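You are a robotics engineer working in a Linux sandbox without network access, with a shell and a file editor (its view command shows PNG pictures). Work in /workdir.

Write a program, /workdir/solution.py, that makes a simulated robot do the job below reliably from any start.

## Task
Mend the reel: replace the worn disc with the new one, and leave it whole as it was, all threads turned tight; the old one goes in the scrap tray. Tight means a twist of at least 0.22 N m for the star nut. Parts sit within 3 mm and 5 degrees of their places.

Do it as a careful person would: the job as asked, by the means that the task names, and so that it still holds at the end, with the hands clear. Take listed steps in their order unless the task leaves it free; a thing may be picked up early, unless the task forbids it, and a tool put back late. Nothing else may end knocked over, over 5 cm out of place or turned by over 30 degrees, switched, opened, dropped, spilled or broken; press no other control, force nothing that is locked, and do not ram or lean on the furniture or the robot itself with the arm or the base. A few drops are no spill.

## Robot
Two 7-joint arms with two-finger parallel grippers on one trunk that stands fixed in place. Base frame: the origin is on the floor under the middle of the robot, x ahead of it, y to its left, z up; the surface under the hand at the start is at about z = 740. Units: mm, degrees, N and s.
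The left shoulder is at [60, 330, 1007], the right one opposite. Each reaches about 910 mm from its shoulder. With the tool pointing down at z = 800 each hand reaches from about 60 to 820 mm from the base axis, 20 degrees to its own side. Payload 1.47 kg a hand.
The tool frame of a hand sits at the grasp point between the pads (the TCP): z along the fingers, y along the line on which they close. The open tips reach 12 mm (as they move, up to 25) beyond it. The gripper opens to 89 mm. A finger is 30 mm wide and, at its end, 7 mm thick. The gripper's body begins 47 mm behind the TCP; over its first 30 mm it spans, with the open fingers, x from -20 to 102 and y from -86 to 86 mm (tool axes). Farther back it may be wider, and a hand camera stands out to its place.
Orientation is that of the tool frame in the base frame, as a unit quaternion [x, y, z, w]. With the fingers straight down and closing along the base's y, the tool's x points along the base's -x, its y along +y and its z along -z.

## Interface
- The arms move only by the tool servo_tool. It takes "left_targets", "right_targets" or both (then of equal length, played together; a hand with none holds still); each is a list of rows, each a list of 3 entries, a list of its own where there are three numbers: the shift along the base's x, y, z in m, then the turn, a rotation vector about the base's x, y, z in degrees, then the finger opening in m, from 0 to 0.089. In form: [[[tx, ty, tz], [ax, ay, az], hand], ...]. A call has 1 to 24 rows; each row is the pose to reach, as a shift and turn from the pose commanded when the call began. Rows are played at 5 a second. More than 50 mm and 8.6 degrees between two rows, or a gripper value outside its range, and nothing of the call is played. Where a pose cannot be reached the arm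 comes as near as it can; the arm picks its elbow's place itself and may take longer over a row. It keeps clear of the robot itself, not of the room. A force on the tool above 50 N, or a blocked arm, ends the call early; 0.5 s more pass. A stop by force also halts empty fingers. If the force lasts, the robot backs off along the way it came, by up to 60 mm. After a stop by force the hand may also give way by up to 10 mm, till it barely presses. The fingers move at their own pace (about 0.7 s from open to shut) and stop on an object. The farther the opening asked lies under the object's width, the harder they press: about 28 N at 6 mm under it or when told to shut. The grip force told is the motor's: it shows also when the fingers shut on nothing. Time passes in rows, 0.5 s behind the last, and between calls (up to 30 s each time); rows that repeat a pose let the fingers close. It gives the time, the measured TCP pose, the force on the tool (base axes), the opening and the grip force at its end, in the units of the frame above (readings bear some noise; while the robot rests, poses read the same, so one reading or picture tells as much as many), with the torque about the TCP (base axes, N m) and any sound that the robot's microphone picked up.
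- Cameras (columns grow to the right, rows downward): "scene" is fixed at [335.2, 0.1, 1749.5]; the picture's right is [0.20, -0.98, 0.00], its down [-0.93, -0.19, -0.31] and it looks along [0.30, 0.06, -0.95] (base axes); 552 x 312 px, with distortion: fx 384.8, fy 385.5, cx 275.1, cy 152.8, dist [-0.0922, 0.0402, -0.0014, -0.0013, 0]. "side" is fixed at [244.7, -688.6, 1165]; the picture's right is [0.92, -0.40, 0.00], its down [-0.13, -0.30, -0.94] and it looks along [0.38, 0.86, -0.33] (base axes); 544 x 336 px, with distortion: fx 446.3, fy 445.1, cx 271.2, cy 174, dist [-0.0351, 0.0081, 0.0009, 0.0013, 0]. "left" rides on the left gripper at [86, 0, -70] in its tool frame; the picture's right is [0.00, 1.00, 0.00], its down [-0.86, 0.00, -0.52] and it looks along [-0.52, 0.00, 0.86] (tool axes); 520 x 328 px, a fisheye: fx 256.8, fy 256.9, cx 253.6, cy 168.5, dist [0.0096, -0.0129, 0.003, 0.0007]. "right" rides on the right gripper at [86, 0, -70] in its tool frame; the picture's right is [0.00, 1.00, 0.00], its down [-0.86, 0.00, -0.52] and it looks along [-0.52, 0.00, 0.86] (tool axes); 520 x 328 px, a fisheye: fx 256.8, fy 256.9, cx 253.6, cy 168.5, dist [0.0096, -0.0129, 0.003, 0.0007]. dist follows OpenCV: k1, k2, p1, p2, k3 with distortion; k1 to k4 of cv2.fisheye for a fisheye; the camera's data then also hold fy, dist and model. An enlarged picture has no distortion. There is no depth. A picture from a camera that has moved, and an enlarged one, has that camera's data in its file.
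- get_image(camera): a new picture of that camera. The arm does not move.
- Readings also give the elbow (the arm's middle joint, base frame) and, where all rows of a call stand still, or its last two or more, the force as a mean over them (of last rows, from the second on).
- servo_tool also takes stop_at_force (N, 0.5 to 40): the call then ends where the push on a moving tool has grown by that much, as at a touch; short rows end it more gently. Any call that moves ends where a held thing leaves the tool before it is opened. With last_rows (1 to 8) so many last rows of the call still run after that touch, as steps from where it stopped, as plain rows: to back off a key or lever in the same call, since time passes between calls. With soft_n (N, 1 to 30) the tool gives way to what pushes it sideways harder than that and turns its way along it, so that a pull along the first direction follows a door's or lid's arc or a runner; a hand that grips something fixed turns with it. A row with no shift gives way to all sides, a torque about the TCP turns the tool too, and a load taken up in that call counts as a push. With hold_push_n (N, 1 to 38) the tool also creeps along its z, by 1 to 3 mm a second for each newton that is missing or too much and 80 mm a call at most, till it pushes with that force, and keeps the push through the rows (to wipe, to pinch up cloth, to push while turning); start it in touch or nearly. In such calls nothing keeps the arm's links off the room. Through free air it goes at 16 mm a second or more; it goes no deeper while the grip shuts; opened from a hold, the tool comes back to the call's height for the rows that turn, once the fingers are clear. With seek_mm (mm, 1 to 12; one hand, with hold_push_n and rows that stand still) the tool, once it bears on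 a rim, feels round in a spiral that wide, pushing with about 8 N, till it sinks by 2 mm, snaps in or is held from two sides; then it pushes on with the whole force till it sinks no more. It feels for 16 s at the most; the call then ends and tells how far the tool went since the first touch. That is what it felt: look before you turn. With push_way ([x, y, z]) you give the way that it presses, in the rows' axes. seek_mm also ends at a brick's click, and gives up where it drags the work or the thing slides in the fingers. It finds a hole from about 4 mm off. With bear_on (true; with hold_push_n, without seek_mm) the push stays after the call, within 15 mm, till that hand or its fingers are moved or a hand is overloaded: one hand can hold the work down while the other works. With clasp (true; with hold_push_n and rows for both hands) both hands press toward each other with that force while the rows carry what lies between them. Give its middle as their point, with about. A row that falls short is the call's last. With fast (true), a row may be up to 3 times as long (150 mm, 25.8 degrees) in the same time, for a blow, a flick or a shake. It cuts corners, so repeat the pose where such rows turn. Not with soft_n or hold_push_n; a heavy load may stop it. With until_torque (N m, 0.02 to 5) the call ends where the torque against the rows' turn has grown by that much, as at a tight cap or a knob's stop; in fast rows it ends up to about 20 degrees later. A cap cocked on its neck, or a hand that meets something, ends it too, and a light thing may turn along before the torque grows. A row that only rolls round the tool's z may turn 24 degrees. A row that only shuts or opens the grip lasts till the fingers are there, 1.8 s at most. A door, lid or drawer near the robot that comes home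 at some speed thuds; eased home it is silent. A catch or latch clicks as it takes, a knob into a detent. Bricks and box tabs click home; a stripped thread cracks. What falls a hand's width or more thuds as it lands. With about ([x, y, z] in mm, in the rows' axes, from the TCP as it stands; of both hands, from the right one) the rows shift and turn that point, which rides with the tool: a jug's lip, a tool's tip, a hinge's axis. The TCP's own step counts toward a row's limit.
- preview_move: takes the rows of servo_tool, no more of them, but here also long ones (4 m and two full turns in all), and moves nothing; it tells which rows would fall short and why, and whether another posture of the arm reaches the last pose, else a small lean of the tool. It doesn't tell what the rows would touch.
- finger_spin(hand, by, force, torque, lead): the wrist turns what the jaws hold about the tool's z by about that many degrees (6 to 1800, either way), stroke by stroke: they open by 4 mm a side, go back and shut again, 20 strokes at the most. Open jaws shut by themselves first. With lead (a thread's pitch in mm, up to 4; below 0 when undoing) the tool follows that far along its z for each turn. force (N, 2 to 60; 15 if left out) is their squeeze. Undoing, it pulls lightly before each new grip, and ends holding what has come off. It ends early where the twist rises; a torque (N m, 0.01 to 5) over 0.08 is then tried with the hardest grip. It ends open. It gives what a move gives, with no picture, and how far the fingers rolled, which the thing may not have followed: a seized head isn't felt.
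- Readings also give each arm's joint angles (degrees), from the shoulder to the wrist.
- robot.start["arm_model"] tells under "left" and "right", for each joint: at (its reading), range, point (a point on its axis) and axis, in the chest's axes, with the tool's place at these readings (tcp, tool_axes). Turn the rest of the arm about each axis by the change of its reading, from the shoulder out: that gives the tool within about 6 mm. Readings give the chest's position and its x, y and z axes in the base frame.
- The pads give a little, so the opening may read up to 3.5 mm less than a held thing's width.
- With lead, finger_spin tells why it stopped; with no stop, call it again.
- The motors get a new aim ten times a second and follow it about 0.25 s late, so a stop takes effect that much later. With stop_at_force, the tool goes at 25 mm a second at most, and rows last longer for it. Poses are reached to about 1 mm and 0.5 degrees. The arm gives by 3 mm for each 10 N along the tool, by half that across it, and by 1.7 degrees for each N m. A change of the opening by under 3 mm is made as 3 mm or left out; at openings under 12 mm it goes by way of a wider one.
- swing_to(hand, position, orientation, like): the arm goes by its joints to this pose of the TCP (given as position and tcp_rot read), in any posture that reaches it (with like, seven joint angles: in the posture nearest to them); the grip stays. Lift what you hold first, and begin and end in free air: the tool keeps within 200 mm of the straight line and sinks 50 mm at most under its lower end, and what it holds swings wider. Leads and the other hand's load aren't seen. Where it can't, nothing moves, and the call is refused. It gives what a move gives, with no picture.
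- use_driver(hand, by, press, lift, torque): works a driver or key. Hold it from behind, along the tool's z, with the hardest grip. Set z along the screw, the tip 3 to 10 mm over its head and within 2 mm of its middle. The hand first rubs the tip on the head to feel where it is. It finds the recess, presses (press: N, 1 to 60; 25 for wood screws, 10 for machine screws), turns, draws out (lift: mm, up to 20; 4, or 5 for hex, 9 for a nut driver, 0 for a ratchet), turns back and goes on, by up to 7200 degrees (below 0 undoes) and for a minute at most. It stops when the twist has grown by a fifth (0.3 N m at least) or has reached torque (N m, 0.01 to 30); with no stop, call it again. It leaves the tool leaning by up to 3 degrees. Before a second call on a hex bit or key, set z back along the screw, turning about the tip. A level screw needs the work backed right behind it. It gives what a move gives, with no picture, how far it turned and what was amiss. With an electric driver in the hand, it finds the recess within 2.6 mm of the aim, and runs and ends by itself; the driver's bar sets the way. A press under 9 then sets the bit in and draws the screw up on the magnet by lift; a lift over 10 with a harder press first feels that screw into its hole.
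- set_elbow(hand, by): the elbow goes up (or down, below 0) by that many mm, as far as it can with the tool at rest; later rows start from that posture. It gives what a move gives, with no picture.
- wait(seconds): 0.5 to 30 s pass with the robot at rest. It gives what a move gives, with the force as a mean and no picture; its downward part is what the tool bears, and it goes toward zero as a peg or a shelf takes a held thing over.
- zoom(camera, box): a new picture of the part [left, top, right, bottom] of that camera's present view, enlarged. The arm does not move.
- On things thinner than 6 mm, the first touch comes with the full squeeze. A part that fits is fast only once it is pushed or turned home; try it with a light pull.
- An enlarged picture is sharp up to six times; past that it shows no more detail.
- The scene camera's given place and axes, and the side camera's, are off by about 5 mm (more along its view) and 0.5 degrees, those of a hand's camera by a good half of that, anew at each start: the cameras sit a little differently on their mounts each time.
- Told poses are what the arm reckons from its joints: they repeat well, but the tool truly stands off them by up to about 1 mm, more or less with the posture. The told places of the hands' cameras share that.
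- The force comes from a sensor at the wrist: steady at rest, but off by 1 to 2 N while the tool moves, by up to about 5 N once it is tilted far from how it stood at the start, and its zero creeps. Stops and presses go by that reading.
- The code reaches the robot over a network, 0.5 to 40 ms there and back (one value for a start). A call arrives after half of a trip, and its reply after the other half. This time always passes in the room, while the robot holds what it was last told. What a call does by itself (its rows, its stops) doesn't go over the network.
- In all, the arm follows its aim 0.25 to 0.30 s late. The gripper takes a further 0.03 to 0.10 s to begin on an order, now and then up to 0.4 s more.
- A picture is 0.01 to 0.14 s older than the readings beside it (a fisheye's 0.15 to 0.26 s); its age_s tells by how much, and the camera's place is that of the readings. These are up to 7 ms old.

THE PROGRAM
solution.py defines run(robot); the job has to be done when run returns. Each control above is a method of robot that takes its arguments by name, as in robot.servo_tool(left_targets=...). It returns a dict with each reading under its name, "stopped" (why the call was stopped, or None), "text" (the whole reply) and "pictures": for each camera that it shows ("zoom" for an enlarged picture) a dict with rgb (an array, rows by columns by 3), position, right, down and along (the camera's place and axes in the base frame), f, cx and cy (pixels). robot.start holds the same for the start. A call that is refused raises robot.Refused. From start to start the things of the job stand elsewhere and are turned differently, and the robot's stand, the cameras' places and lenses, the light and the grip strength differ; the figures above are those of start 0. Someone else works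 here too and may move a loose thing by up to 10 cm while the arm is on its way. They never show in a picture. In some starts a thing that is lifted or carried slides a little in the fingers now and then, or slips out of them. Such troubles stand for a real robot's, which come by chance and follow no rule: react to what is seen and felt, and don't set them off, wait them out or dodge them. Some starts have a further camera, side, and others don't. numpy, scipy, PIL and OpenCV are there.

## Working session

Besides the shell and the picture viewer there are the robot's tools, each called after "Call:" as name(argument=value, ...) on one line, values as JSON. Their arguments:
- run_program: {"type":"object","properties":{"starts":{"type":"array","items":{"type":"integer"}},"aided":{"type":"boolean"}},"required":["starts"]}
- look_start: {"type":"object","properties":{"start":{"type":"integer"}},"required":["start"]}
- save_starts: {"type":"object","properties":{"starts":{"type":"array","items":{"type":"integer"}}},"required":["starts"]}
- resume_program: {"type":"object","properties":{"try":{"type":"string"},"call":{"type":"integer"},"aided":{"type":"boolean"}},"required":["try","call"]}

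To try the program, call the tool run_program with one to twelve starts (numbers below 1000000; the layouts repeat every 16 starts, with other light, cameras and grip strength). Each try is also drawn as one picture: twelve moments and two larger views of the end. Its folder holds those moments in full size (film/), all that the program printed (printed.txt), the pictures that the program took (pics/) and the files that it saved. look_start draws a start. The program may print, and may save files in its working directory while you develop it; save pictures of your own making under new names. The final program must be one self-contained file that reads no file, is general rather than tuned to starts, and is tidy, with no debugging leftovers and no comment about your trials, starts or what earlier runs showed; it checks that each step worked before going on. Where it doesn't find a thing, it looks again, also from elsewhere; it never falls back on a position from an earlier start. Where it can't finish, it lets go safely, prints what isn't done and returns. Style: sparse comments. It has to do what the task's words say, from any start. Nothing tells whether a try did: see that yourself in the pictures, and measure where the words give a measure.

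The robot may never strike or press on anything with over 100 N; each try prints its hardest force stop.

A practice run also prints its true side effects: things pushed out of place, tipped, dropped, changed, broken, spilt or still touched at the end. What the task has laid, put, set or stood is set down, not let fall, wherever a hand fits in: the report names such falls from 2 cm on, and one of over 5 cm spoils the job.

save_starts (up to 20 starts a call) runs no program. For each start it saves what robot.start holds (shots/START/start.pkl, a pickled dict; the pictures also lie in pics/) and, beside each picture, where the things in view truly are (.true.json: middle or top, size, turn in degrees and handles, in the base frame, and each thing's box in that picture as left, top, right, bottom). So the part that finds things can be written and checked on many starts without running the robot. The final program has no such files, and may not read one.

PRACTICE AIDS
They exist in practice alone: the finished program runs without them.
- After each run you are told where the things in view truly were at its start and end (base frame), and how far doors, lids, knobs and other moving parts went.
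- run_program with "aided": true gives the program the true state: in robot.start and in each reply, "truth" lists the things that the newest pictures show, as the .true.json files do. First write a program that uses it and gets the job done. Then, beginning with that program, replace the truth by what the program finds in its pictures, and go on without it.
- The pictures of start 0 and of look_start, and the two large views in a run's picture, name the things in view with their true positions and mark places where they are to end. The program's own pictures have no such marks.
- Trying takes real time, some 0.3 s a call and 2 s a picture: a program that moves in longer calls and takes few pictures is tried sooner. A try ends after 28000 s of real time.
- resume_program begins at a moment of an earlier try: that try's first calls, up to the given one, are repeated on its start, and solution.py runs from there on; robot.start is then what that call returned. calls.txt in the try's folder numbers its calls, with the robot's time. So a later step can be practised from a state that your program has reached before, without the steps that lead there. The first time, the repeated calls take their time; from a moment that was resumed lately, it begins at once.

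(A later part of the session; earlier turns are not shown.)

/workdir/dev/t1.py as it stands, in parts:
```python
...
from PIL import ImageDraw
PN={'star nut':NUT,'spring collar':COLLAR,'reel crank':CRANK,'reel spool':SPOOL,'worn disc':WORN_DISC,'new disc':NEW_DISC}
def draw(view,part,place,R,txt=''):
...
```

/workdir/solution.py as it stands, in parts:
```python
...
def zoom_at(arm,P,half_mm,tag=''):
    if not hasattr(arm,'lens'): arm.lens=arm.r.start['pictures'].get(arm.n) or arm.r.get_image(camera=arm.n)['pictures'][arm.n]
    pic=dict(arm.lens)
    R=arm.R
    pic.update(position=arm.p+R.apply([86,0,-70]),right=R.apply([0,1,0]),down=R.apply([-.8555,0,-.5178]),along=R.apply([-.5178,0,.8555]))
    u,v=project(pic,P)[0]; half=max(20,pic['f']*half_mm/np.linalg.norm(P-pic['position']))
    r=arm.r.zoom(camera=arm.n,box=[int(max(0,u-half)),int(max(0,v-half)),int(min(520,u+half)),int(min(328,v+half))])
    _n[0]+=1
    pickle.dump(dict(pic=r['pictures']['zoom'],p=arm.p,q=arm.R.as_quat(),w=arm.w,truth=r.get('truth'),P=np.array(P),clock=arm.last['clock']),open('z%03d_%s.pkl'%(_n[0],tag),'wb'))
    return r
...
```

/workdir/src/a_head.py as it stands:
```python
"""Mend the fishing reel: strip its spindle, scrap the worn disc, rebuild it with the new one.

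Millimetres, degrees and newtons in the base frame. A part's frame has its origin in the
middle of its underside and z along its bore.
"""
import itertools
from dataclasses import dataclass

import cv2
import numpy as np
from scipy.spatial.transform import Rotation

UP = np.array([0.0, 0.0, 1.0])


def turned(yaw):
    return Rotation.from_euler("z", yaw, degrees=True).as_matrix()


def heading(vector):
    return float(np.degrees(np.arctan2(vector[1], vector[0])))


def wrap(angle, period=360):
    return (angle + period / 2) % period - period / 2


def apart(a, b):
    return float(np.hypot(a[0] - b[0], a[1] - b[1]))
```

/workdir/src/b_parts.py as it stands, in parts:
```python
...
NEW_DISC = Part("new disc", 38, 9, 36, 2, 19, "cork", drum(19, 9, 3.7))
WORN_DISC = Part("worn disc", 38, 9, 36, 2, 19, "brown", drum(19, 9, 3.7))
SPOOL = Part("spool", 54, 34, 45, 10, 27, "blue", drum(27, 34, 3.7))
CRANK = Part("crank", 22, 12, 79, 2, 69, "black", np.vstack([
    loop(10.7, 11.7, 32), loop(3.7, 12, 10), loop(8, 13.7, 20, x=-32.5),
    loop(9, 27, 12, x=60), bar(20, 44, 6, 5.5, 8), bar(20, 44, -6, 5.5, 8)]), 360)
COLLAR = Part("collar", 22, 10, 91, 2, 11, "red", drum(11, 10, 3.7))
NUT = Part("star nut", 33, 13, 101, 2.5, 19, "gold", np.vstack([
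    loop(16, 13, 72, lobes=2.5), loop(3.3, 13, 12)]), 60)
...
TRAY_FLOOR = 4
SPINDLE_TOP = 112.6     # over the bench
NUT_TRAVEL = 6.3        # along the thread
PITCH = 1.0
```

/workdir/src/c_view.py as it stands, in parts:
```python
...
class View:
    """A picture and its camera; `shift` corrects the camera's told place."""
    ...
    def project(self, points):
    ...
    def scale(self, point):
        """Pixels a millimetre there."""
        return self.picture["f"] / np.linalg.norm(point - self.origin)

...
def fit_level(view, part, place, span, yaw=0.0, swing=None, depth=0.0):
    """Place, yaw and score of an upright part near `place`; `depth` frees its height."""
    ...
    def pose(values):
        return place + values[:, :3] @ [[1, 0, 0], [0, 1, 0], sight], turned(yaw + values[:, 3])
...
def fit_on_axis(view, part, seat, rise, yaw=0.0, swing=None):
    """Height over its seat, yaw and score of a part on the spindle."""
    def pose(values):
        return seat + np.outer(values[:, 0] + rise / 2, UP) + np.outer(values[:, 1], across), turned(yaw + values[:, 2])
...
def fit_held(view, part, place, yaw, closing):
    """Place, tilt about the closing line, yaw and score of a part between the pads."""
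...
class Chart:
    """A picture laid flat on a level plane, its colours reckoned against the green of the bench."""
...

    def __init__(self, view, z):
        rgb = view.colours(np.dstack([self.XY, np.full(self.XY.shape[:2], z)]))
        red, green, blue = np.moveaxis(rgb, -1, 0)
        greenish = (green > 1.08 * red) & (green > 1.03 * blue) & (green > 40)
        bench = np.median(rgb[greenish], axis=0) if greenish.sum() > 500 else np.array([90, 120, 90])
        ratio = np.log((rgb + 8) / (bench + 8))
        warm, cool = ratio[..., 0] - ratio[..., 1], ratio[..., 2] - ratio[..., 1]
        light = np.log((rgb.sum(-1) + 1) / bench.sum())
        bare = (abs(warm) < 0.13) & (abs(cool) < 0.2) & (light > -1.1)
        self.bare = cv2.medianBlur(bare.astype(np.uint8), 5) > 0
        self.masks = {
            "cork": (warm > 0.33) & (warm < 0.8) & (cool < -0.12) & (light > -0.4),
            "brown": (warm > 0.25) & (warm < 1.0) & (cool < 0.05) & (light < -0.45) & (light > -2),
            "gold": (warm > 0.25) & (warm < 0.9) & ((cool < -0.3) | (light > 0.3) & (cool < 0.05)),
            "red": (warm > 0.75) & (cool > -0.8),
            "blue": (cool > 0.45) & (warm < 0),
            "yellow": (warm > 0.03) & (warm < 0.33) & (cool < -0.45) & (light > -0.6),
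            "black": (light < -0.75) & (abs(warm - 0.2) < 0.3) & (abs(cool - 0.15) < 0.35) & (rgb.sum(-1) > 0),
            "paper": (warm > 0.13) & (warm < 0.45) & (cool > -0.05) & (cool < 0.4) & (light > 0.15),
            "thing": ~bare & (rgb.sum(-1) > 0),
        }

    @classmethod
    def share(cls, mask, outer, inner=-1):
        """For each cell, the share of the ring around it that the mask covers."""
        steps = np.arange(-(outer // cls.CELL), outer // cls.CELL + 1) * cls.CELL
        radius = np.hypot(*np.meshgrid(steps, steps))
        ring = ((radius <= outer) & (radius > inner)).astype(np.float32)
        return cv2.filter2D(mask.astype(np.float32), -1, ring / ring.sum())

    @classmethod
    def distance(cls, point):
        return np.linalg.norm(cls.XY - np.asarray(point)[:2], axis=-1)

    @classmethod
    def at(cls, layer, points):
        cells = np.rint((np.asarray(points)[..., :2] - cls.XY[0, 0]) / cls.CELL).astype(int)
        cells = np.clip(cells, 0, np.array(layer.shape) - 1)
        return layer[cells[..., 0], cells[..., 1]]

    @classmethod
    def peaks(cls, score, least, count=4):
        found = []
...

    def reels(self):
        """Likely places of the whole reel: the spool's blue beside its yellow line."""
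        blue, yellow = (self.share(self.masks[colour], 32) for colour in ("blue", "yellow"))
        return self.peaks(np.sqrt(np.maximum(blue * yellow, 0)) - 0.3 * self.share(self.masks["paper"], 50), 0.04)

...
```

View /workdir/v.png

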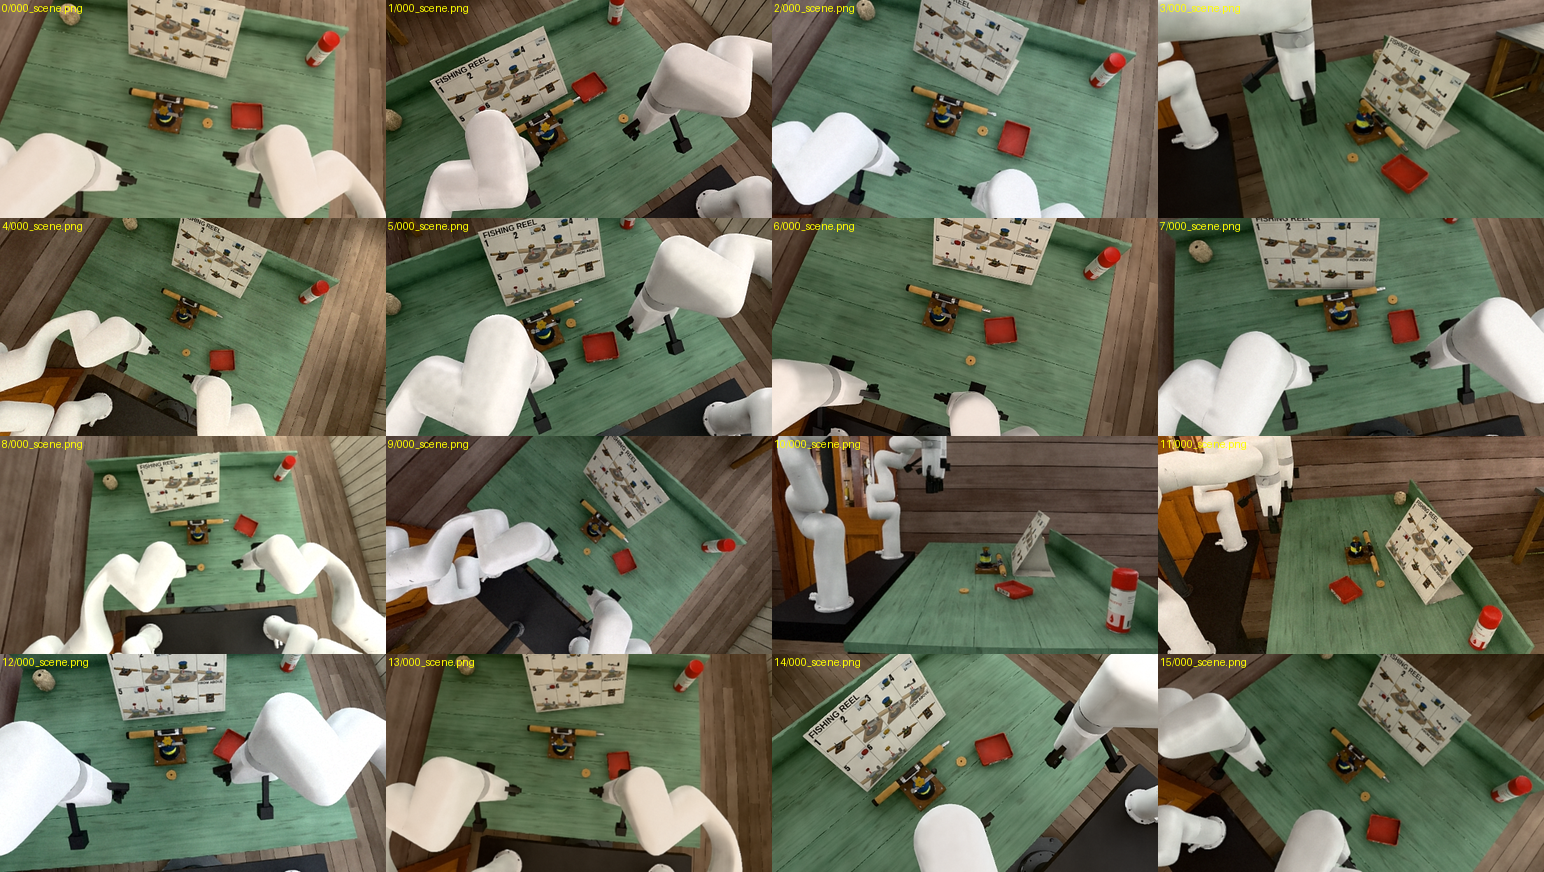

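```bash
cd /workdir; cat > src/d_arm.py <<'E'
# ---------------------------------------------------------------- the arms

class Missed(Exception):
    """A step went wrong and may be tried again."""


def attitude(yaw, tilt=0.0):
    """The tool pointing down, turned by `yaw` and tipped about its closing line."""
    return Rotation.from_euler("ZY", [yaw, tilt + 180], degrees=True)


def tip_reach(opening):
    """The fingertips swing on an arc: how far they stand beyond the TCP."""
    return np.sqrt(55 ** 2 - (opening / 2 - 9) ** 2) - 30


def hand_outline(opening):
    """Points on the fingers, body and camera, in the tool frame."""
    points = [(x, side * (opening / 2 + thick), tip_reach(opening) - up)
              for x in (-15, 0, 15) for side in (-1, 1)
              for up, thick in ((0, 0), (0, 7), (20, 13), (35, 24), (50, 36))]
    points += [(x, y, -PALM) for x in (-20, 20) for y in np.linspace(-1, 1, 9) * (opening / 2 + 42)]
    points += [(x, y, z) for x in (45, 65, 85, 102) for y in (-25, 0, 25) for z in (-PALM, -90)]
    points += [(55 * np.cos(a), 55 * np.sin(a), z) for a in np.arange(8) * np.pi / 4 for z in (-100, -200)]
    return np.array(points)


class Arm:
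    """One arm. Its pose is x, y, z, yaw, tilt; `aim` and `turn` follow what the motors were told."""

    def __init__(self, robot, side):
        self.robot, self.side, self.reply = robot, side, robot.start
        self.sign = 1 if side == "left" else -1
        self.shoulder = (np.array(self.reply["chest position"])
                         + np.array(self.reply["arm_model"][side]["point"][0]) @ np.array(self.reply["chest axes"]))
        self.lens = self.reply["pictures"][side]
        inverse = self.rotation.inv()
        self.mount = {key: inverse.apply(self.lens[key]) for key in ("right", "down", "along")}
        self.mount_place = inverse.apply(self.lens["position"] - self.position)
        self.lens_error, self.calibrated = np.zeros(3), False
        self.pose = self.measured(self.wrist + 160 * self.sign)
        self.aim, self.turn = self.position, self.rotation
        self.opening = min(self.width, 89.0)
        self.part = None            # what it holds,
        self.grasp = np.zeros(3)    # where its origin lies in the tool frame,
        self.level = 0.0            # the tilt at which it is level
        self.part_yaw = 0.0         # and its yaw against the hand's

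    def reading(self, name):
        return np.array(self.reply[f"{self.side}_{name}"], float)

    @property
    def position(self):
        return self.reading("position")

    @property
    def rotation(self):
        return Rotation.from_quat(self.reading("tcp_rot"))

    @property
    def width(self):
        return float(self.reading("width"))

    @property
    def wrist(self):
        """The last joint's angle, growing with yaw."""
        return self.sign * self.reading("joint angles")[6]

    def measured(self, near_yaw):
        _, closing, along = self.rotation.as_matrix().T
        yaw = near_yaw + wrap(heading(closing) - 90 - near_yaw)
        return np.array([*self.position, yaw, -np.degrees(np.arcsin(along @ turned(yaw)[:, 0]))])

    def reaches(self, place, yaw=0.0, tilt=0.0):
        along = attitude(yaw, tilt).apply(UP)
        line = place - 247 * along - self.shoulder
        axial = line @ along
        return np.hypot(axial, np.linalg.norm(line - axial * along) - 76) < 638

    def within_reach(self, place, yaw, tilt):
        place = np.array(place, float)
        while not self.reaches(place, yaw, tilt):
            place[:2] += 0.005 * (self.shoulder - place)[:2]
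        return place

    def move(self, place=None, z=None, yaw=None, tilt=None, opening=None, step=45, roll=8, rest=0, **options):
        """Go straight to a pose; False if the tool was stopped on the way."""
        goal = self.pose.copy()
        for index, value in ((slice(3), place), (2, z), (3, yaw), (4, tilt)):
            if value is not None:
                goal[index] = value
        if opening is not None:
            self.opening = opening
        change = goal - self.pose
        count = max(1, np.linalg.norm(change[:3]) / step, abs(change[3]) / roll + abs(change[4]) / 8)
        poses = np.linspace(self.pose, goal, int(np.ceil(count)) + 1)[1:]
        poses = np.vstack([poses] + [goal] * rest)
        for batch in np.array_split(poses, np.ceil(len(poses) / 24)):
            if roll > 8:    # fast rows must be pure rolls
                self.aim, self.turn = self.pose[:3].copy(), attitude(*self.pose[3:])
            if not self.play(batch, options):
                return False
        return True

    def play(self, poses, options):
        rows = [[((pose[:3] - self.aim) / 1000).tolist(),
                 (attitude(*pose[3:]) * self.turn.inv()).as_rotvec(degrees=True).tolist(),
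                 float(self.opening) / 1000] for pose in poses]
        wrist = self.wrist
        self.reply = self.robot.servo_tool(**{f"{self.side}_targets": rows}, **options)
        stopped, goal = self.reply["stopped"], poses[-1]
        if stopped: log(f"    stop {self.position} F {self.reading('ft_force')} {stopped[:75]}")  #DBG
        if stopped or "hold_push_n" in options:
            measured = self.measured(self.pose[3] + self.wrist - wrist)
            free = ("hold_push_n" in options) | (abs(goal - self.pose) > 0.01)
            self.pose = np.where(free, measured, self.pose)
            self.aim = self.pose[:3].copy()
            self.turn = self.rotation if free.all() else attitude(*self.pose[3:])
        else:
            self.pose, self.aim, self.turn = goal.copy(), goal[:3].copy(), attitude(*goal[3:])
            if np.linalg.norm(self.position - goal[:3]) > 2.5: log(f"    off {self.position - goal[:3]} F {self.reading('ft_force')} {self.reply['text'][-150:]!r}")  #DBG
            if np.linalg.norm(self.reading("ft_force")) < 3:
                self.aim += np.clip(0.25 * (self.position - self.aim), -1, 1)
        if self.part and self.width < self.part.width - 5:
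            part, self.part = self.part, None
            log(f"    lost {self.position} w {self.width} {self.reply['text'][-300:]!r}")  #DBG
            raise Missed(f"the {part.name} slipped out of the fingers")
        if stopped and not options:
            raise Missed(f"the {self.side} arm was stopped: {stopped}")
        return not stopped

    def lower(self, z, step=4, force=4):
        """Feel the way down to `z`; how far above it the tool came to rest."""
        self.move(z=z, step=step, stop_at_force=force)
        return self.position[2] - z

    def grip(self, part):
        self.move(opening=part.width - 10)
        self.move()
        log(f"  grip {part.name} {self.position} w {self.width} f {self.reading('finger_force')} F {self.reading('ft_force')}")  #DBG
        if not -3.5 < self.width - part.width < 2:
            self.move(opening=part.width + SPREAD)
            raise Missed(f"the fingers did not close on the {part.name}")

    def hold(self, part, place, yaw):
        self.part, self.level, self.part_yaw = part, self.pose[4], yaw - self.pose[3]
        self.grasp = attitude(*self.pose[3:]).inv().apply(place - self.pose[:3]) * [1, 0, 1]

    def release(self, part):
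        self.part = None
        self.move(opening=part.width + SPREAD)

    def twist(self, count):
        """Torque about the vertical, as a mean over several readings."""
        readings = [self.reading("moment")[2]]
        while len(readings) < count:
            self.reply = self.robot.wait(seconds=0.5)
            readings.append(self.reading("moment")[2])
        return float(np.mean(readings))

    def view(self):
        picture = self.robot.get_image(camera=self.side)["pictures"][self.side]
        return View(picture, self.rotation.apply(self.lens_error))

    def close_up(self, point, half):
        """An enlarged view of `half` mm around a point."""
        camera = {key: self.rotation.apply(axis) for key, axis in self.mount.items()}
        view = View({**self.lens, **camera, "position": self.position + self.rotation.apply(self.mount_place)})
        size = np.array(self.lens["rgb"].shape[1::-1])
        middle = np.clip(view.project(point), 10, size - 10)
        half = max(20, half * view.scale(point))
        box = [int(v) for v in (*np.maximum(middle - half, 0), *np.minimum(middle + half, size))]
        picture = self.robot.zoom(camera=self.side, box=box)["pictures"]["zoom"]
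        return View(picture, self.rotation.apply(self.lens_error))


E
cat > src/e_job.py <<'E'
# ---------------------------------------------------------------- the job

@dataclass
class Sighting:
    place: np.ndarray
    yaw: float
    view: View
    mounted: bool = False


class Job:
    def __init__(self, robot):
        self.robot = robot
        self.arms = [Arm(robot, "left"), Arm(robot, "right")]
        self.main = self.arms[0]
        self.bench = BENCH
        self.axis = self.tray = self.crank_yaw = None
        self.places = {}
        self.bare = self.paper = np.zeros(Chart.XY.shape[:2], bool)

    def steps(self):
        yield "find the reel", self.survey
        for part in (NUT, COLLAR, CRANK, SPOOL):
            yield f"take off the {part.name}", partial(self.strip, part)
        yield "put the worn disc in the scrap tray", self.scrap
        for part in (NEW_DISC, SPOOL, CRANK, COLLAR):
            yield f"put on the {part.name}", partial(self.mount, part)
        yield "screw on the star nut and tighten it", self.fasten

    def persist(self, step):
        """Repeat a step until it finds itself done."""
        for _ in range(TRIES):
            try:
                self.free_hands()
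                if step():
                    return True
            except (Missed, self.robot.Refused) as trouble:
                print(f"Trying again: {trouble}")
        return False

    def free_hands(self):
        for arm in self.arms:
            if arm.part:
                self.park(arm, [arm, self.main])
            elif arm.pose[2] < self.bench + TRAVEL - 1:
                arm.move(opening=min(89, max(arm.opening, arm.width + SPREAD * (arm.opening < arm.width - 3))))
                self.rise(arm)

    # ------------------------------------------------------------ getting about

    def nearest(self, spot):
        return min(self.arms, key=lambda arm: apart(arm.shoulder, spot))

    def looker(self, spot):
        return self.main if self.main.reaches([*spot[:2], self.bench + TRAVEL]) else self.nearest(spot)

    def seat(self, part):
        return np.array([*self.axis, self.bench + part.seat])

    def rise(self, arm):
        above = np.array([*arm.pose[:2], self.bench + TRAVEL])
        if arm.pose[2] < above[2] - 1:
            if not arm.reaches(above, *arm.pose[3:]):
                arm.move(z=self.bench + LOW, step=15)
            arm.move(arm.within_reach(above, *arm.pose[3:]), step=15 if arm.part else 25)

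    def withdraw(self, arm):
        rest = np.array([340, 400 * arm.sign, self.bench + 260])
        if np.linalg.norm(arm.pose[:3] - rest) > 1:
            self.rise(arm)
            arm.move(rest, yaw=90 * arm.sign, tilt=0)

    def hover(self, arm, spot, yaw=None, tilt=0.0, height=TRAVEL, opening=None):
        """Bring one hand over a spot, as near as it reaches, with the other out of the way."""
        for other in self.arms:
            if other is not arm:
                self.withdraw(other)
        self.rise(arm)
        yaw = 90 * arm.sign if yaw is None else yaw
        place = arm.within_reach([*spot[:2], self.bench + height], yaw, tilt)
        if abs(arm.pose - [*place, yaw, tilt]).max() > 0.3 or opening not in (None, arm.opening):
            arm.move(place, yaw=yaw, tilt=tilt, opening=opening, rest=1)

    def approach(self, arm, place, yaw, tilt, opening=None):
        self.hover(arm, place, yaw, tilt, opening=opening)
        arm.move([*place[:2], max(place[2] + 55, self.bench + LOW)], step=25)

    def yaws(self, arm, part, yaw):
        """Hand yaws that suit a part lying at `yaw`, the handiest first."""
        period = {CRANK: 180, NUT: 60}.get(part, 10)
        first = 55 + (arm.sign * (yaw if part.period else 0) - 55) % period
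        return sorted(arm.sign * np.arange(first, 305, period), key=lambda option: abs(abs(option) - 90))

    def reel_yaw(self):
        return self.yaws(self.main, CRANK, self.crank_yaw)[0]

    def clearance(self, points, room):
        """Least sideways gap between these points and the reel, the card and what lies on the bench."""
        height = points[:, 2] - self.bench
        gaps = Chart.at(Chart.signed_distance(self.card), points) + 0.25 * height
        reel = np.linalg.norm(points[:, :2] - self.axis, axis=1) - np.where(height < 85, 28, 12)
        gaps = np.where(height < SPINDLE_TOP + 8, np.minimum(gaps, reel), gaps)
        if room is not None:
            gaps = np.where(height < 46, np.minimum(gaps, Chart.at(room, points)), gaps)
        return gaps.min()

    def plan(self, options, part, place, room):
        """Of these (arm, yaw, tilt, grasp), the one with most room and least tilt, with its TCP."""
        outline = hand_outline(part.width + SPREAD)
        plans = []
        for arm, yaw, tilt, grasp in options:
            rotation = attitude(yaw, tilt)
            tcp = place - rotation.apply(grasp)
            if arm.reaches(tcp, yaw, tilt) and arm.reaches([*tcp[:2], self.bench + LOW], yaw, tilt):
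                gap = self.clearance(tcp + rotation.apply(outline), room)
                if gap > 1.5:
                    cost = abs(tilt) + abs(abs(yaw) - 90) / 30 - 2.5 * min(gap, 10)
                    plans.append((cost, gap, arm, yaw, tilt, tcp))
        if plans: log("  plan gap %.1f %s yaw %.0f tilt %.0f" % (lambda p: (p[1], p[2].side, p[3], p[4]))(min(plans, key=lambda plan: plan[0])))  #DBG
        return min(plans, key=lambda plan: plan[0])[2:] if plans else None

    def free_spot(self, part, arms):
        """An open place on the bench near the reel that these arms reach."""
        room = Chart.signed_distance(~self.bare)
        for other, place in self.places.items():
            if other is not part:
                room = np.minimum(room, Chart.distance(place) - other.extent)
        if self.tray is not None:
            room = np.minimum(room, Chart.distance(self.tray) - 80)
        room = np.minimum(room - part.extent, Chart.signed_distance(self.card) - 80)
        room = np.minimum(room, Chart.distance(self.axis) - 105)
        for arm in arms:
            room = np.where(abs(Chart.distance(arm.shoulder) - 490) < 170, room, -1)
        cost = Chart.distance(self.axis) + 0.7 * Chart.distance(arms[0].shoulder) + 30 * np.maximum(45 - room, 0)
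        cell = np.unravel_index(np.argmin(np.where(room > 15, cost, np.inf)), cost.shape)
        if room[cell] <= 15:
            raise Missed(f"no room on the bench for the {part.name}")
        return np.array([*Chart.XY[cell], self.bench])

    # ------------------------------------------------------------ looking

    def outlooks(self):
        """Wide views from one place after another."""
        for spot in OUTLOOKS:
            arm = self.nearest(spot)
            self.hover(arm, spot, 60 * arm.sign, height=270)
            yield arm, arm.view()

    def survey(self):
        views = [View(self.robot.start["pictures"][arm.side]) for arm in self.arms]
        for views in itertools.chain([views], ([view] for _, view in self.outlooks())):
            reels, discs = [], []
            for view in views:
                chart = Chart(view, self.bench + 5)
                self.bare, self.paper = self.bare | chart.bare, self.paper | chart.masks["paper"]
                discs += chart.spots(NEW_DISC)
                reels += Chart(view, self.bench + 68).reels()
                self.see_tray(view)
            if discs and NEW_DISC not in self.places:
                self.places[NEW_DISC] = max(discs, key=lambda disc: disc[1])[0]
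            for spot, _ in sorted(reels, key=lambda reel: -reel[1])[:2]:
                if Chart.at(Chart.signed_distance(self.card), spot) > 40 and self.measure_reel(spot):
                    return True
        raise Missed("the reel is not in sight")

    @property
    def card(self):
        return Chart.solid(self.paper & ~self.bare) & ~self.bare

    def see_tray(self, view):
        trays = Chart(view, self.bench + 16).trays()
        if trays:
            self.tray = trays[0][0]
        return bool(trays)

    def calibrate(self, arm, part, place, height):
        """Look at a part from two opposite sides: the mean is its place, the rest the camera's error."""
        seen = []
        arm.lens_error = np.zeros(3)
        for yaw in (270, 90):
            self.hover(arm, place, yaw * arm.sign, height=height)
            view = arm.close_up(place + part.height * UP, part.extent + 18)
            found, part_yaw, score = fit_level(view, part, place, 9, depth=10)
            log(f"  calibrate {found} yaw {part_yaw:.1f} score {score:.2f}")  #DBG
            if score < SURE:
                raise Missed(f"lost sight of the {part.name}")
            seen.append((found + part.height * UP, view.origin))
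        top = (seen[0][0][2] + seen[1][0][2]) / 2
        faces = [origin + (face - origin) * (top - origin[2]) / (face - origin)[2] for face, origin in seen]
        if apart(*faces) > 16:
            raise Missed(f"the {part.name} has moved")
        place = np.array([*np.mean(faces, axis=0)[:2], place[2]])
        arm.lens_error = arm.rotation.inv().apply(place + part.height * UP - faces[1])
        arm.calibrated = True
        log(f"  lens error {arm.side} {arm.lens_error} place {place}")  #DBG
        return place

    def measure_reel(self, spot):
        arm = self.main = self.nearest(spot)
        place = np.array([*spot, self.bench + NUT.seat])
        self.hover(arm, spot, height=220, opening=60)
        place, _, score = fit_level(arm.close_up(place, 65), NUT, place, 33)
        log(f"  reel {spot} -> {place} score {score:.2f}")  #DBG
        if score < SURE:
            return False
        self.axis = self.calibrate(arm, NUT, place, 190)[:2]
        error = self.nut_top() - (self.bench + NUT.seat + NUT.height)
        if abs(error) > 12:
            raise Missed("the top of the reel is not where it was seen")
        self.bench += error
        arm.lens_error += arm.rotation.inv().apply(error * UP)
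        self.hover(arm, self.axis, height=190, opening=60)
        _, yaw, score = fit_on_axis(arm.close_up(self.seat(CRANK), 85), CRANK, self.seat(CRANK), 0)
        self.crank_yaw = wrap(yaw)
        log(f"  bench {self.bench:.2f} crank {self.crank_yaw:.1f} score {score:.2f} tray {self.tray}")  #DBG
        self.places.update({part: self.axis for part in (NUT, COLLAR, CRANK, SPOOL, WORN_DISC)})
        return True

    def nut_top(self):
        """Height of the nut's top, by touch."""
        arm, tips = self.main, tip_reach(0)
        top = self.bench + NUT.seat + NUT.height
        self.hover(arm, self.axis, opening=0)
        if arm.lower(top + tips + 4) > 2:
            arm.move(z=arm.pose[2] + 3)
        arm.lower(top + tips - 14, step=1, force=3)
        top = arm.position[2] - tips - 0.5
        self.rise(arm)
        return top

    def see_mounted(self, part, yaw=None):
        self.hover(self.main, self.axis, self.reel_yaw() if yaw is None else yaw, opening=part.width + SPREAD)
        seat = self.seat(part)
        rise = SPINDLE_TOP - part.seat
        view = self.main.close_up(seat + (rise / 2 + part.height) * UP, part.extent + 12 + rise / 4)
        height, yaw, score = fit_on_axis(view, part, seat, rise)
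        log(f"  mounted? {part.name} +{height:.1f} yaw {yaw:.1f} score {score:.2f} {truth(part)}")  #DBG
        return Sighting(seat + height * UP, yaw, view, True) if score > SURE else None

    def see_loose(self, arm, part, view, near):
        """The part on the bench, if this wide view shows it."""
        spots = Chart(view, self.bench + part.height).spots(part)
        for spot, _, yaw in sorted(spots, key=lambda spot: apart(spot[0], near) / 400 - spot[1]):
            place = np.array([*spot, self.bench])
            place, yaw, score = fit_level(arm.close_up(place, part.extent + 25), part, place, 12, yaw,
                                          20 if part is CRANK else None)
            log(f"  loose? {part.name} {spot} {_:.2f} -> {place} yaw {yaw:.1f} score {score:.2f} {truth(part)}")  #DBG
            if score > SURE:
                return Sighting(place, yaw, view)
        return None

    def sightings(self, part):
        near = self.places.get(part, self.axis)
        if apart(near, self.axis) > 5:
            arm = self.looker(near)
            self.hover(arm, near)
            yield self.see_loose(arm, part, arm.view(), near)
        yield self.see_mounted(part)
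        yield self.see_loose(self.main, part, self.main.view(), near)
        yield self.see_mounted(part, self.reel_yaw() + self.main.sign * (180 if abs(self.reel_yaw()) < 125 else -70))
        yield self.see_loose(self.main, part, self.main.view(), near)
        for arm, view in self.outlooks():
            yield self.see_loose(arm, part, view, near)

    def locate(self, part):
        found = next(filter(None, self.sightings(part)), None)
        if found is None:
            raise Missed(f"the {part.name} is not in sight")
        self.places[part] = found.place
        return found

    # ------------------------------------------------------------ handling

    def pick(self, part, found, arms, tilts):
        """Lift a part off the bench; None if these arms cannot get at it."""
        if apart(found.view.origin, found.place) > 170:
            arm = self.looker(found.place)
            self.hover(arm, found.place)
            found = self.see_loose(arm, part, arm.view(), found.place)
            if found is None:
                raise Missed(f"lost sight of the {part.name}")
        room = Chart(found.view, self.bench).room_around(part, found.place, found.yaw)
        options = [(arm, yaw, tilt, grasp_of(part, tilt))
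                   for arm in arms for yaw in self.yaws(arm, part, found.yaw) for tilt in tilts]
        plan = self.plan(options, part, found.place, room)
        if plan is None:
            return None
        arm, yaw, tilt, tcp = plan
        if not arm.calibrated:
            self.calibrate(arm, part, found.place, TRAVEL)
        self.approach(arm, tcp, yaw, tilt, part.width + SPREAD)
        place, part_yaw, score = fit_level(arm.close_up(found.place, part.extent + 20), part, found.place, 9,
                                           found.yaw, min(6, part.period))
        log(f"  last look {place} yaw {part_yaw:.1f} score {score:.2f} {truth(part)}")  #DBG
        if score < SURE:
            raise Missed(f"the {part.name} has been moved")
        tcp += place - found.place
        arm.move([*tcp[:2], arm.pose[2] - 10], yaw=yaw + part_yaw - found.yaw, rest=1)
        if arm.lower(tcp[2]) > 2.5:
            raise Missed(f"the fingers met something beside the {part.name}")
        arm.grip(part)
        arm.hold(part, place, part_yaw)
        self.rise(arm)
        return arm

    def set_down(self, arm, place, yaw, tilt):
        part = arm.part
        tcp = place - attitude(yaw, tilt).apply(arm.grasp)
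        self.places[part] = place
        self.approach(arm, tcp, yaw, tilt)
        gap = arm.lower(tcp[2] + 12, step=5) + 12
        if gap > 14:
            self.bare = self.bare & (Chart.distance(place) > 30)
            raise Missed(f"something lies where the {part.name} was to go")
        gap = arm.lower(tcp[2] - 5, step=1.5, force=3) - 5
        log(f"  set down {part.name} at {place} gap {gap:.1f}")  #DBG
        arm.release(part)
        self.rise(arm)

    def park(self, arm, arms):
        self.set_down(arm, self.free_spot(arm.part, arms), arm.pose[3], arm.level)

    def fetch(self, part, found):
        """Take a part upright in the main hand, or else move it to where that can be done."""
        if self.pick(part, found, [self.main], [0]):
            return True
        arm = self.pick(part, found, self.arms, TILTS)
        if arm is None:
            raise Missed(f"no hand can get at the {part.name}")
        self.park(arm, [arm, self.main])
        return False

    def lowest(self):
        """The TCP's height when the palm is just clear of the spindle."""
        return self.bench + SPINDLE_TOP - PALM + 0.5

    def grip_mounted(self, part, found):
        arm = self.main
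        rise = found.place[2] - self.seat(part)[2]
        place = self.seat(part) + (rise if rise > 2.5 else 0) * UP
        yaw = self.yaws(arm, part, found.yaw)[0] if part.period else self.reel_yaw()
        self.hover(arm, self.axis, yaw, opening=part.width + SPREAD)
        if arm.lower(max(place[2] + part.hold + tip_reach(part.width), self.lowest())) > 2:
            raise Missed(f"the fingers met something on the way to the {part.name}")
        arm.grip(part)
        return place

    def take_off(self, part, found):
        place = self.grip_mounted(part, found)
        if part is NUT:
            place = self.unscrew(place)
        self.main.hold(part, place, self.main.pose[3] if part is NUT else found.yaw)
        self.rise(self.main)
        return self.main

    def over_spindle(self, yaw):
        """Bring the held part's bore just over the spindle, as it now sits in the fingers."""
        arm, part = self.main, self.main.part
        entry = np.array([*self.axis, self.bench + SPINDLE_TOP + 8])
        tcp = entry - attitude(yaw).apply(arm.grasp)
        self.hover(arm, tcp, yaw)
        arm.move(z=tcp[2], rest=1)
        expected = arm.position + arm.rotation.apply(arm.grasp)
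        view = arm.close_up(expected + part.height * UP, part.extent + 15)
        place, tilt, part_yaw, score = fit_held(view, part, expected, yaw + arm.part_yaw, arm.rotation.apply([0, 1, 0]))
        slide = place - expected
        log(f"  held {part.name} {expected} slide {slide} tilt {tilt:.1f} yaw {part_yaw:.1f} score {score:.2f} {truth(part)}")  #DBG
        if score < SURE - 0.1 or abs(tilt) > 9 or np.linalg.norm(slide) > 7:
            raise Missed(f"the {part.name} has shifted in the fingers")
        if np.linalg.norm(slide) > 2:
            arm.grasp += arm.rotation.inv().apply(slide) * [1, 0, 1]
            arm.move(entry - attitude(yaw).apply(arm.grasp), rest=1)

    def push_home(self, underside):
        """Slide the held part down the spindle, feeling for the bore wherever it catches."""
        arm = self.main
        goal = max(underside + arm.grasp[2], self.lowest())
        for _ in range(3):
            if arm.lower(max(goal - 2, self.lowest()), force=5) < 3.5 or arm.position[2] < goal + 1.5:
                break
            arm.move(rest=1, hold_push_n=5, seek_mm=4)
            log(f"  seek {arm.position} {arm.reply['text'].splitlines()[-1]}")  #DBG
        log(f"  home {arm.part.name} {arm.position} over goal {arm.position[2] - goal:.1f}")  #DBG
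        if arm.position[2] - arm.grasp[2] > max(self.bench + SPINDLE_TOP - 8, underside + 2.5):
            raise Missed(f"the {arm.part.name} does not go onto the spindle")

    # ------------------------------------------------------------ the nut

    def regrip(self, way, underside):
        """Take the nut anew, with as much of the wrist's travel ahead as its lobes allow."""
        arm = self.main
        arm.move(opening=NUT.width + SPREAD)
        back = 60 * ((WRIST + way * arm.wrist) // 60)
        arm.move(yaw=arm.pose[3] - way * back, roll=23)
        arm.move([*self.axis, underside + NUT.hold + tip_reach(NUT.width)])
        arm.grip(NUT)

    def unscrew(self, place):
        """Turn the gripped nut until it lifts; where its underside then is."""
        arm, seat = self.main, self.seat(NUT)[2]
        underside = place[2]
        for _ in range(14):
            by = WRIST - arm.wrist
            arm.move(yaw=arm.pose[3] + by, roll=23)
            underside += PITCH * by / 360
            if underside > seat + NUT_TRAVEL:
                underside = seat + NUT_TRAVEL
                hang, start = arm.pose[2] - underside, arm.pose[2]
                if arm.move(z=start + 9, step=1.5, stop_at_force=6):
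                    return np.array([*self.axis, arm.pose[2] - hang])
                arm.move(z=start)
            self.regrip(1, underside)
        raise Missed("the star nut does not come off")

    def screw(self, underside):
        """Turn the gripped nut down until it bears the full twist."""
        arm, seat = self.main, self.seat(NUT)[2]
        for _ in range(16):
            if arm.wrist + WRIST < 70:
                self.regrip(-1, underside)
            rise, yaw = underside - seat, arm.pose[3]
            arm.move(z=arm.pose[2] - (1.5 if rise > NUT_TRAVEL - 1.5 else 0.4))
            free = arm.move(yaw=yaw - (arm.wrist + WRIST), roll=23 if rise > 1.5 else 13, until_torque=0.1)
            underside = max(seat, underside - PITCH * (yaw - arm.pose[3]) / 360)
            log(f"  screw rise {underside - seat:.1f} free {free} Mz {arm.twist(1):.2f} F {arm.reading('ft_force')} w {arm.width}")  #DBG
            if not free and self.tighten(underside):
                return
        raise Missed("the star nut does not draw tight")

    def tighten(self, underside):
        arm = self.main
        if arm.wrist + WRIST < 70:
            self.regrip(-1, underside)
        twists, width = [arm.twist(1)], arm.width
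        for _ in range(14):
            if np.mean(twists[-2:]) > TWIST or arm.width > width + 1:
                twist = arm.twist(6)
                log(f"  twist {twist:.3f} after {np.round(twists, 2)} w {arm.width}")  #DBG
                if twist > (TWIST if arm.width <= width + 1 else TIGHT + 0.04):
                    return True
            if len(twists) == 7 and np.mean(twists[-3:]) < 0.08:
                break
            arm.move(yaw=arm.pose[3] - 4)
            twists.append(arm.twist(1))
        log(f"  not tight {np.round(twists, 2)}")  #DBG
        return False

    # ------------------------------------------------------------ the steps

    def strip(self, part):
        found = self.locate(part)
        if found.mounted:
            arm = self.take_off(part, found)
            self.set_down(arm, self.free_spot(part, [arm]), self.reel_yaw() if part is NUT else arm.pose[3], 0)
        return not found.mounted

    def scrap(self):
        if self.tray is None and not any(self.see_tray(view) for _, view in self.outlooks()):
            raise Missed("the scrap tray is not in sight")
        found = self.locate(WORN_DISC)
        if found.mounted:
            arm = self.take_off(WORN_DISC, found)
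        elif Chart(found.view, self.bench + TRAY_FLOOR).in_tray(found.place):
            return True
        else:
            arm = (self.pick(WORN_DISC, found, [self.nearest(self.tray)], [0])
                   or self.pick(WORN_DISC, found, self.arms, TILTS))
            if arm is None:
                raise Missed("no hand can get at the worn disc")
        for _ in range(3):
            place = np.array([*self.tray, self.bench + TRAY_FLOOR])
            options = [(arm, yaw, arm.level + tilt, arm.grasp)
                       for yaw in self.yaws(arm, WORN_DISC, 0) for tilt in (0, 6, 12, 17)]
            plan = self.plan(options, WORN_DISC, place, None)
            if plan is None:
                self.park(arm, [self.nearest(place), arm])
                return False
            _, yaw, tilt, tcp = plan
            self.hover(arm, tcp, yaw, tilt)
            if not self.see_tray(arm.view()):
                break
            log(f"  tray {self.tray} {truth('scrap tray')}")  #DBG
            if apart(self.tray, place) < 10:
                self.set_down(arm, place, yaw, tilt)
                return False
        self.tray = None
        raise Missed("lost sight of the scrap tray")

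    def mount(self, part):
        arm, seat = self.main, self.seat(part)
        found = self.locate(part)
        if found.mounted:
            askew = wrap(self.crank_yaw - found.yaw) if part is CRANK else 0
            if found.place[2] - seat[2] < 2.5 and abs(askew) < 2:
                return True
            arm.hold(part, self.grip_mounted(part, found), found.yaw)
            arm.move(yaw=np.clip(arm.sign * (arm.pose[3] + askew), 40, 320) * arm.sign)
        elif self.fetch(part, found):
            yaw = self.reel_yaw()
            if part is CRANK:
                yaw = arm.sign * (arm.sign * (self.crank_yaw - arm.part_yaw) % 360)
            self.over_spindle(yaw)
        else:
            return False
        self.places[part] = self.axis
        self.push_home(seat[2])
        arm.release(part)
        self.rise(arm)
        return False

    def fasten(self):
        arm, seat = self.main, self.seat(NUT)[2]
        found = self.locate(NUT)
        if found.mounted:
            underside = self.grip_mounted(NUT, found)[2]
        elif self.fetch(NUT, found):
            underside = seat + NUT_TRAVEL
            self.over_spindle(self.reel_yaw())
            self.places[NUT] = self.axis
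            self.push_home(underside)
            arm.part = None
            arm.move(z=arm.pose[2] + 0.1)
        else:
            return False
        self.screw(underside)
        arm.release(NUT)
        proud = self.nut_top() - seat - NUT.height
        log(f"  proud {proud:.2f}")  #DBG
        if proud > 2:
            self.take_off(NUT, self.locate(NUT))
            raise Missed(f"the star nut jammed {proud:.0f} mm above its seat")
        return True


def grasp_of(part, tilt):
    """Where a part's origin is to lie in the tool frame; tilted fingers take it near their low corner."""
    contact = np.array([-8 * np.sign(tilt), 0, tip_reach(part.width)])
    return contact - attitude(0, tilt).inv().apply(UP) * (part.hold + 7 * abs(np.sin(np.radians(tilt))))


def run(robot):
    robot = Spy(robot)  #DBG
    job = Job(robot)
    steps = list(job.steps())
    while steps and job.persist(steps[0][1]):
        log(f"DONE {steps[0][0]}")  #DBG
        steps.pop(0)

    def stand_clear():
        for arm in job.arms:
            job.withdraw(arm)
        return True
    job.persist(stand_clear)
    print("Not done: " + "; ".join(name for name, _ in steps) if steps else "The reel is mended.")
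E
cat > src/z_debug.py <<'E'

np.set_printoptions(precision=1, suppress=True, linewidth=200)
class Spy:
    last = {}; seen = []; shots = 0; calls = 0
    def __init__(self, robot): self._r = robot; Spy.last = robot.start
    def __getattr__(self, name):
        f = getattr(self._r, name)
        if name in ("start", "Refused"): return f
        def call(**kw):
            r = f(**kw); Spy.calls += 1
            if "clock" in r: Spy.last = r
            if name in ("zoom", "get_image"): Spy.seen = r.get("truth") or []; Spy.shots += 1
            for line in r["text"].splitlines():
                if "sound" in line.lower() or "thud" in line or "crack" in line or "click" in line: log("    SOUND " + line[:160])
            return r
        return call
def log(text): print(f"{Spy.last.get('clock', 0):6.1f} c{Spy.calls} p{Spy.shots} {text}")
def truth(part):
    name = part if isinstance(part, str) else {"spool": "reel spool", "crank": "reel crank", "collar": "spring collar"}.get(part.name, part.name)
    for t in Spy.seen:
        if t["name"] == name and "centre" in t: return f"T{t['centre'][:2]} z{t['foot_top_z'][0]} y{t['yaw']} t{t['tilt']}".replace(".0", "")
    return ""
E
python3 - <<'E'
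import re
p='src/a_head.py'; s=open(p).read()
s=s.replace("from dataclasses import dataclass\n","from dataclasses import dataclass\nfrom functools import partial\n")
s=s.replace("UP = np.array([0.0, 0.0, 1.0])\n",'''UP = np.array([0.0, 0.0, 1.0])
BENCH = 740.0       # roughly; it is measured by touch
TRAVEL = 160        # TCP over the bench that clears the reel with any part in hand
LOW = 100           # the same for things lying on the bench
PALM = 47           # behind the TCP
SPREAD = 14         # of the open fingers beyond a part's width
WRIST = 160         # travel of the last joint that is used, either way
TILTS = (0, -10, 10, -16, 16, -22, 22, -28, 28)
OUTLOOKS = ((480, 60), (480, -200), (480, 280), (620, -100), (620, 200), (350, -20), (600, -380), (600, 420))
SURE = 0.47         # share of a part's outline that a picture must show
TIGHT = 0.22        # N m
TWIST = 0.32        # N m, what the nut is drawn to
TRIES = 10
''')
open(p,'w').write(s)
p='src/c_view.py'; s=open(p).read()
s=s.replace('''    def __init__(self, view, z):
''','''    def __init__(self, view, z):
        self.view, self.z = view, z
''')
s=s.replace('''    @classmethod
    def at(cls''','''    @classmethod
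    def signed_distance(cls, mask):
        """From the mask's edge, below zero inside it."""
        outside, inside = (cv2.distanceTransform(m.astype(np.uint8), cv2.DIST_L2, 5) for m in (~mask, mask))
        return np.minimum(outside, 1000) * cls.CELL - inside * cls.CELL

    @classmethod
    def solid(cls, mask):
        """The large patches of a mask, their holes filled."""
        return cls.signed_distance(cls.signed_distance(cls.share(mask, 10) > 0.6) < 30) < -30

    @classmethod
    def at(cls''')
s=s.replace('''    def reels(self):''','''    def room_around(self, part, place, yaw):
        """Distance to the nearest thing on the bench other than this part."""
        points = place + part.edges[:, 0] @ turned(yaw).T
        rays = np.vstack([points, points * [1, 1, 0] + place[2] * UP]) - self.view.origin
        flat = self.view.origin + rays * (self.z - self.view.origin[2]) / rays[:, 2:]
        cells = np.rint((flat[:, :2] - self.XY[0, 0]) / self.CELL).astype(np.int32)
        own = cv2.fillConvexPoly(np.zeros(self.bare.shape, np.uint8), cv2.convexHull(cells[:, ::-1]), 1)
        return self.signed_distance(~self.bare & (self.signed_distance(own > 0) > 6))

    def in_tray(self, place):
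        """Whether the tray's red lies all round a disc."""
        return self.at(self.share(self.masks["red"], 28, 22), place) > 0.6

    def reels(self):''')
open(p,'w').write(s.rstrip('\n')+'\n\n\n')
p='src/b_parts.py'; s=open(p).read(); open(p,'w').write(s.rstrip('\n')+'\n\n\n')
E
cat > dev/build.py <<'E'
import sys
final='final' in sys.argv
s=''.join(open(f'/workdir/src/{f}.py').read() for f in ('a_head','b_parts','c_view','d_arm','e_job'))
if final: s=''.join(l for l in s.splitlines(True) if not l.rstrip().endswith('#DBG'))
else: s+=open('/workdir/src/z_debug.py').read()
open('/workdir/solution.py','w').write(s); compile(s,'solution.py','exec'); print(len(s.splitlines()),'lines')
E
python3 dev/build.py; ls runs/006_start14/*.pkl | xargs -n1 basename | tr '\n' ' '
```

```text
1105 lines
z001_cal.pkl z002_cal.pkl z003_cal.pkl z004_cal.pkl z005_nut_off.pkl z006_held_star nut.pkl z007_table_star nut.pkl z008_stack.pkl z009_seat_spring collar.pkl z010_held_spring collar.pkl z011_table_spring collar.pkl z012_stack.pkl z013_seat_reel crank.pkl z014_held_reel crank.pkl z015_table_reel crank.pkl z016_stack.pkl z017_seat_reel spool.pkl z018_held_reel spool.pkl z019_table_reel spool.pkl z020_stack.pkl z021_seat_worn disc.pkl z022_held_worn disc.pkl z023_table_worn disc.pkl z024_bare.pkl z025_bare.pkl z026_bare.pkl 
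```

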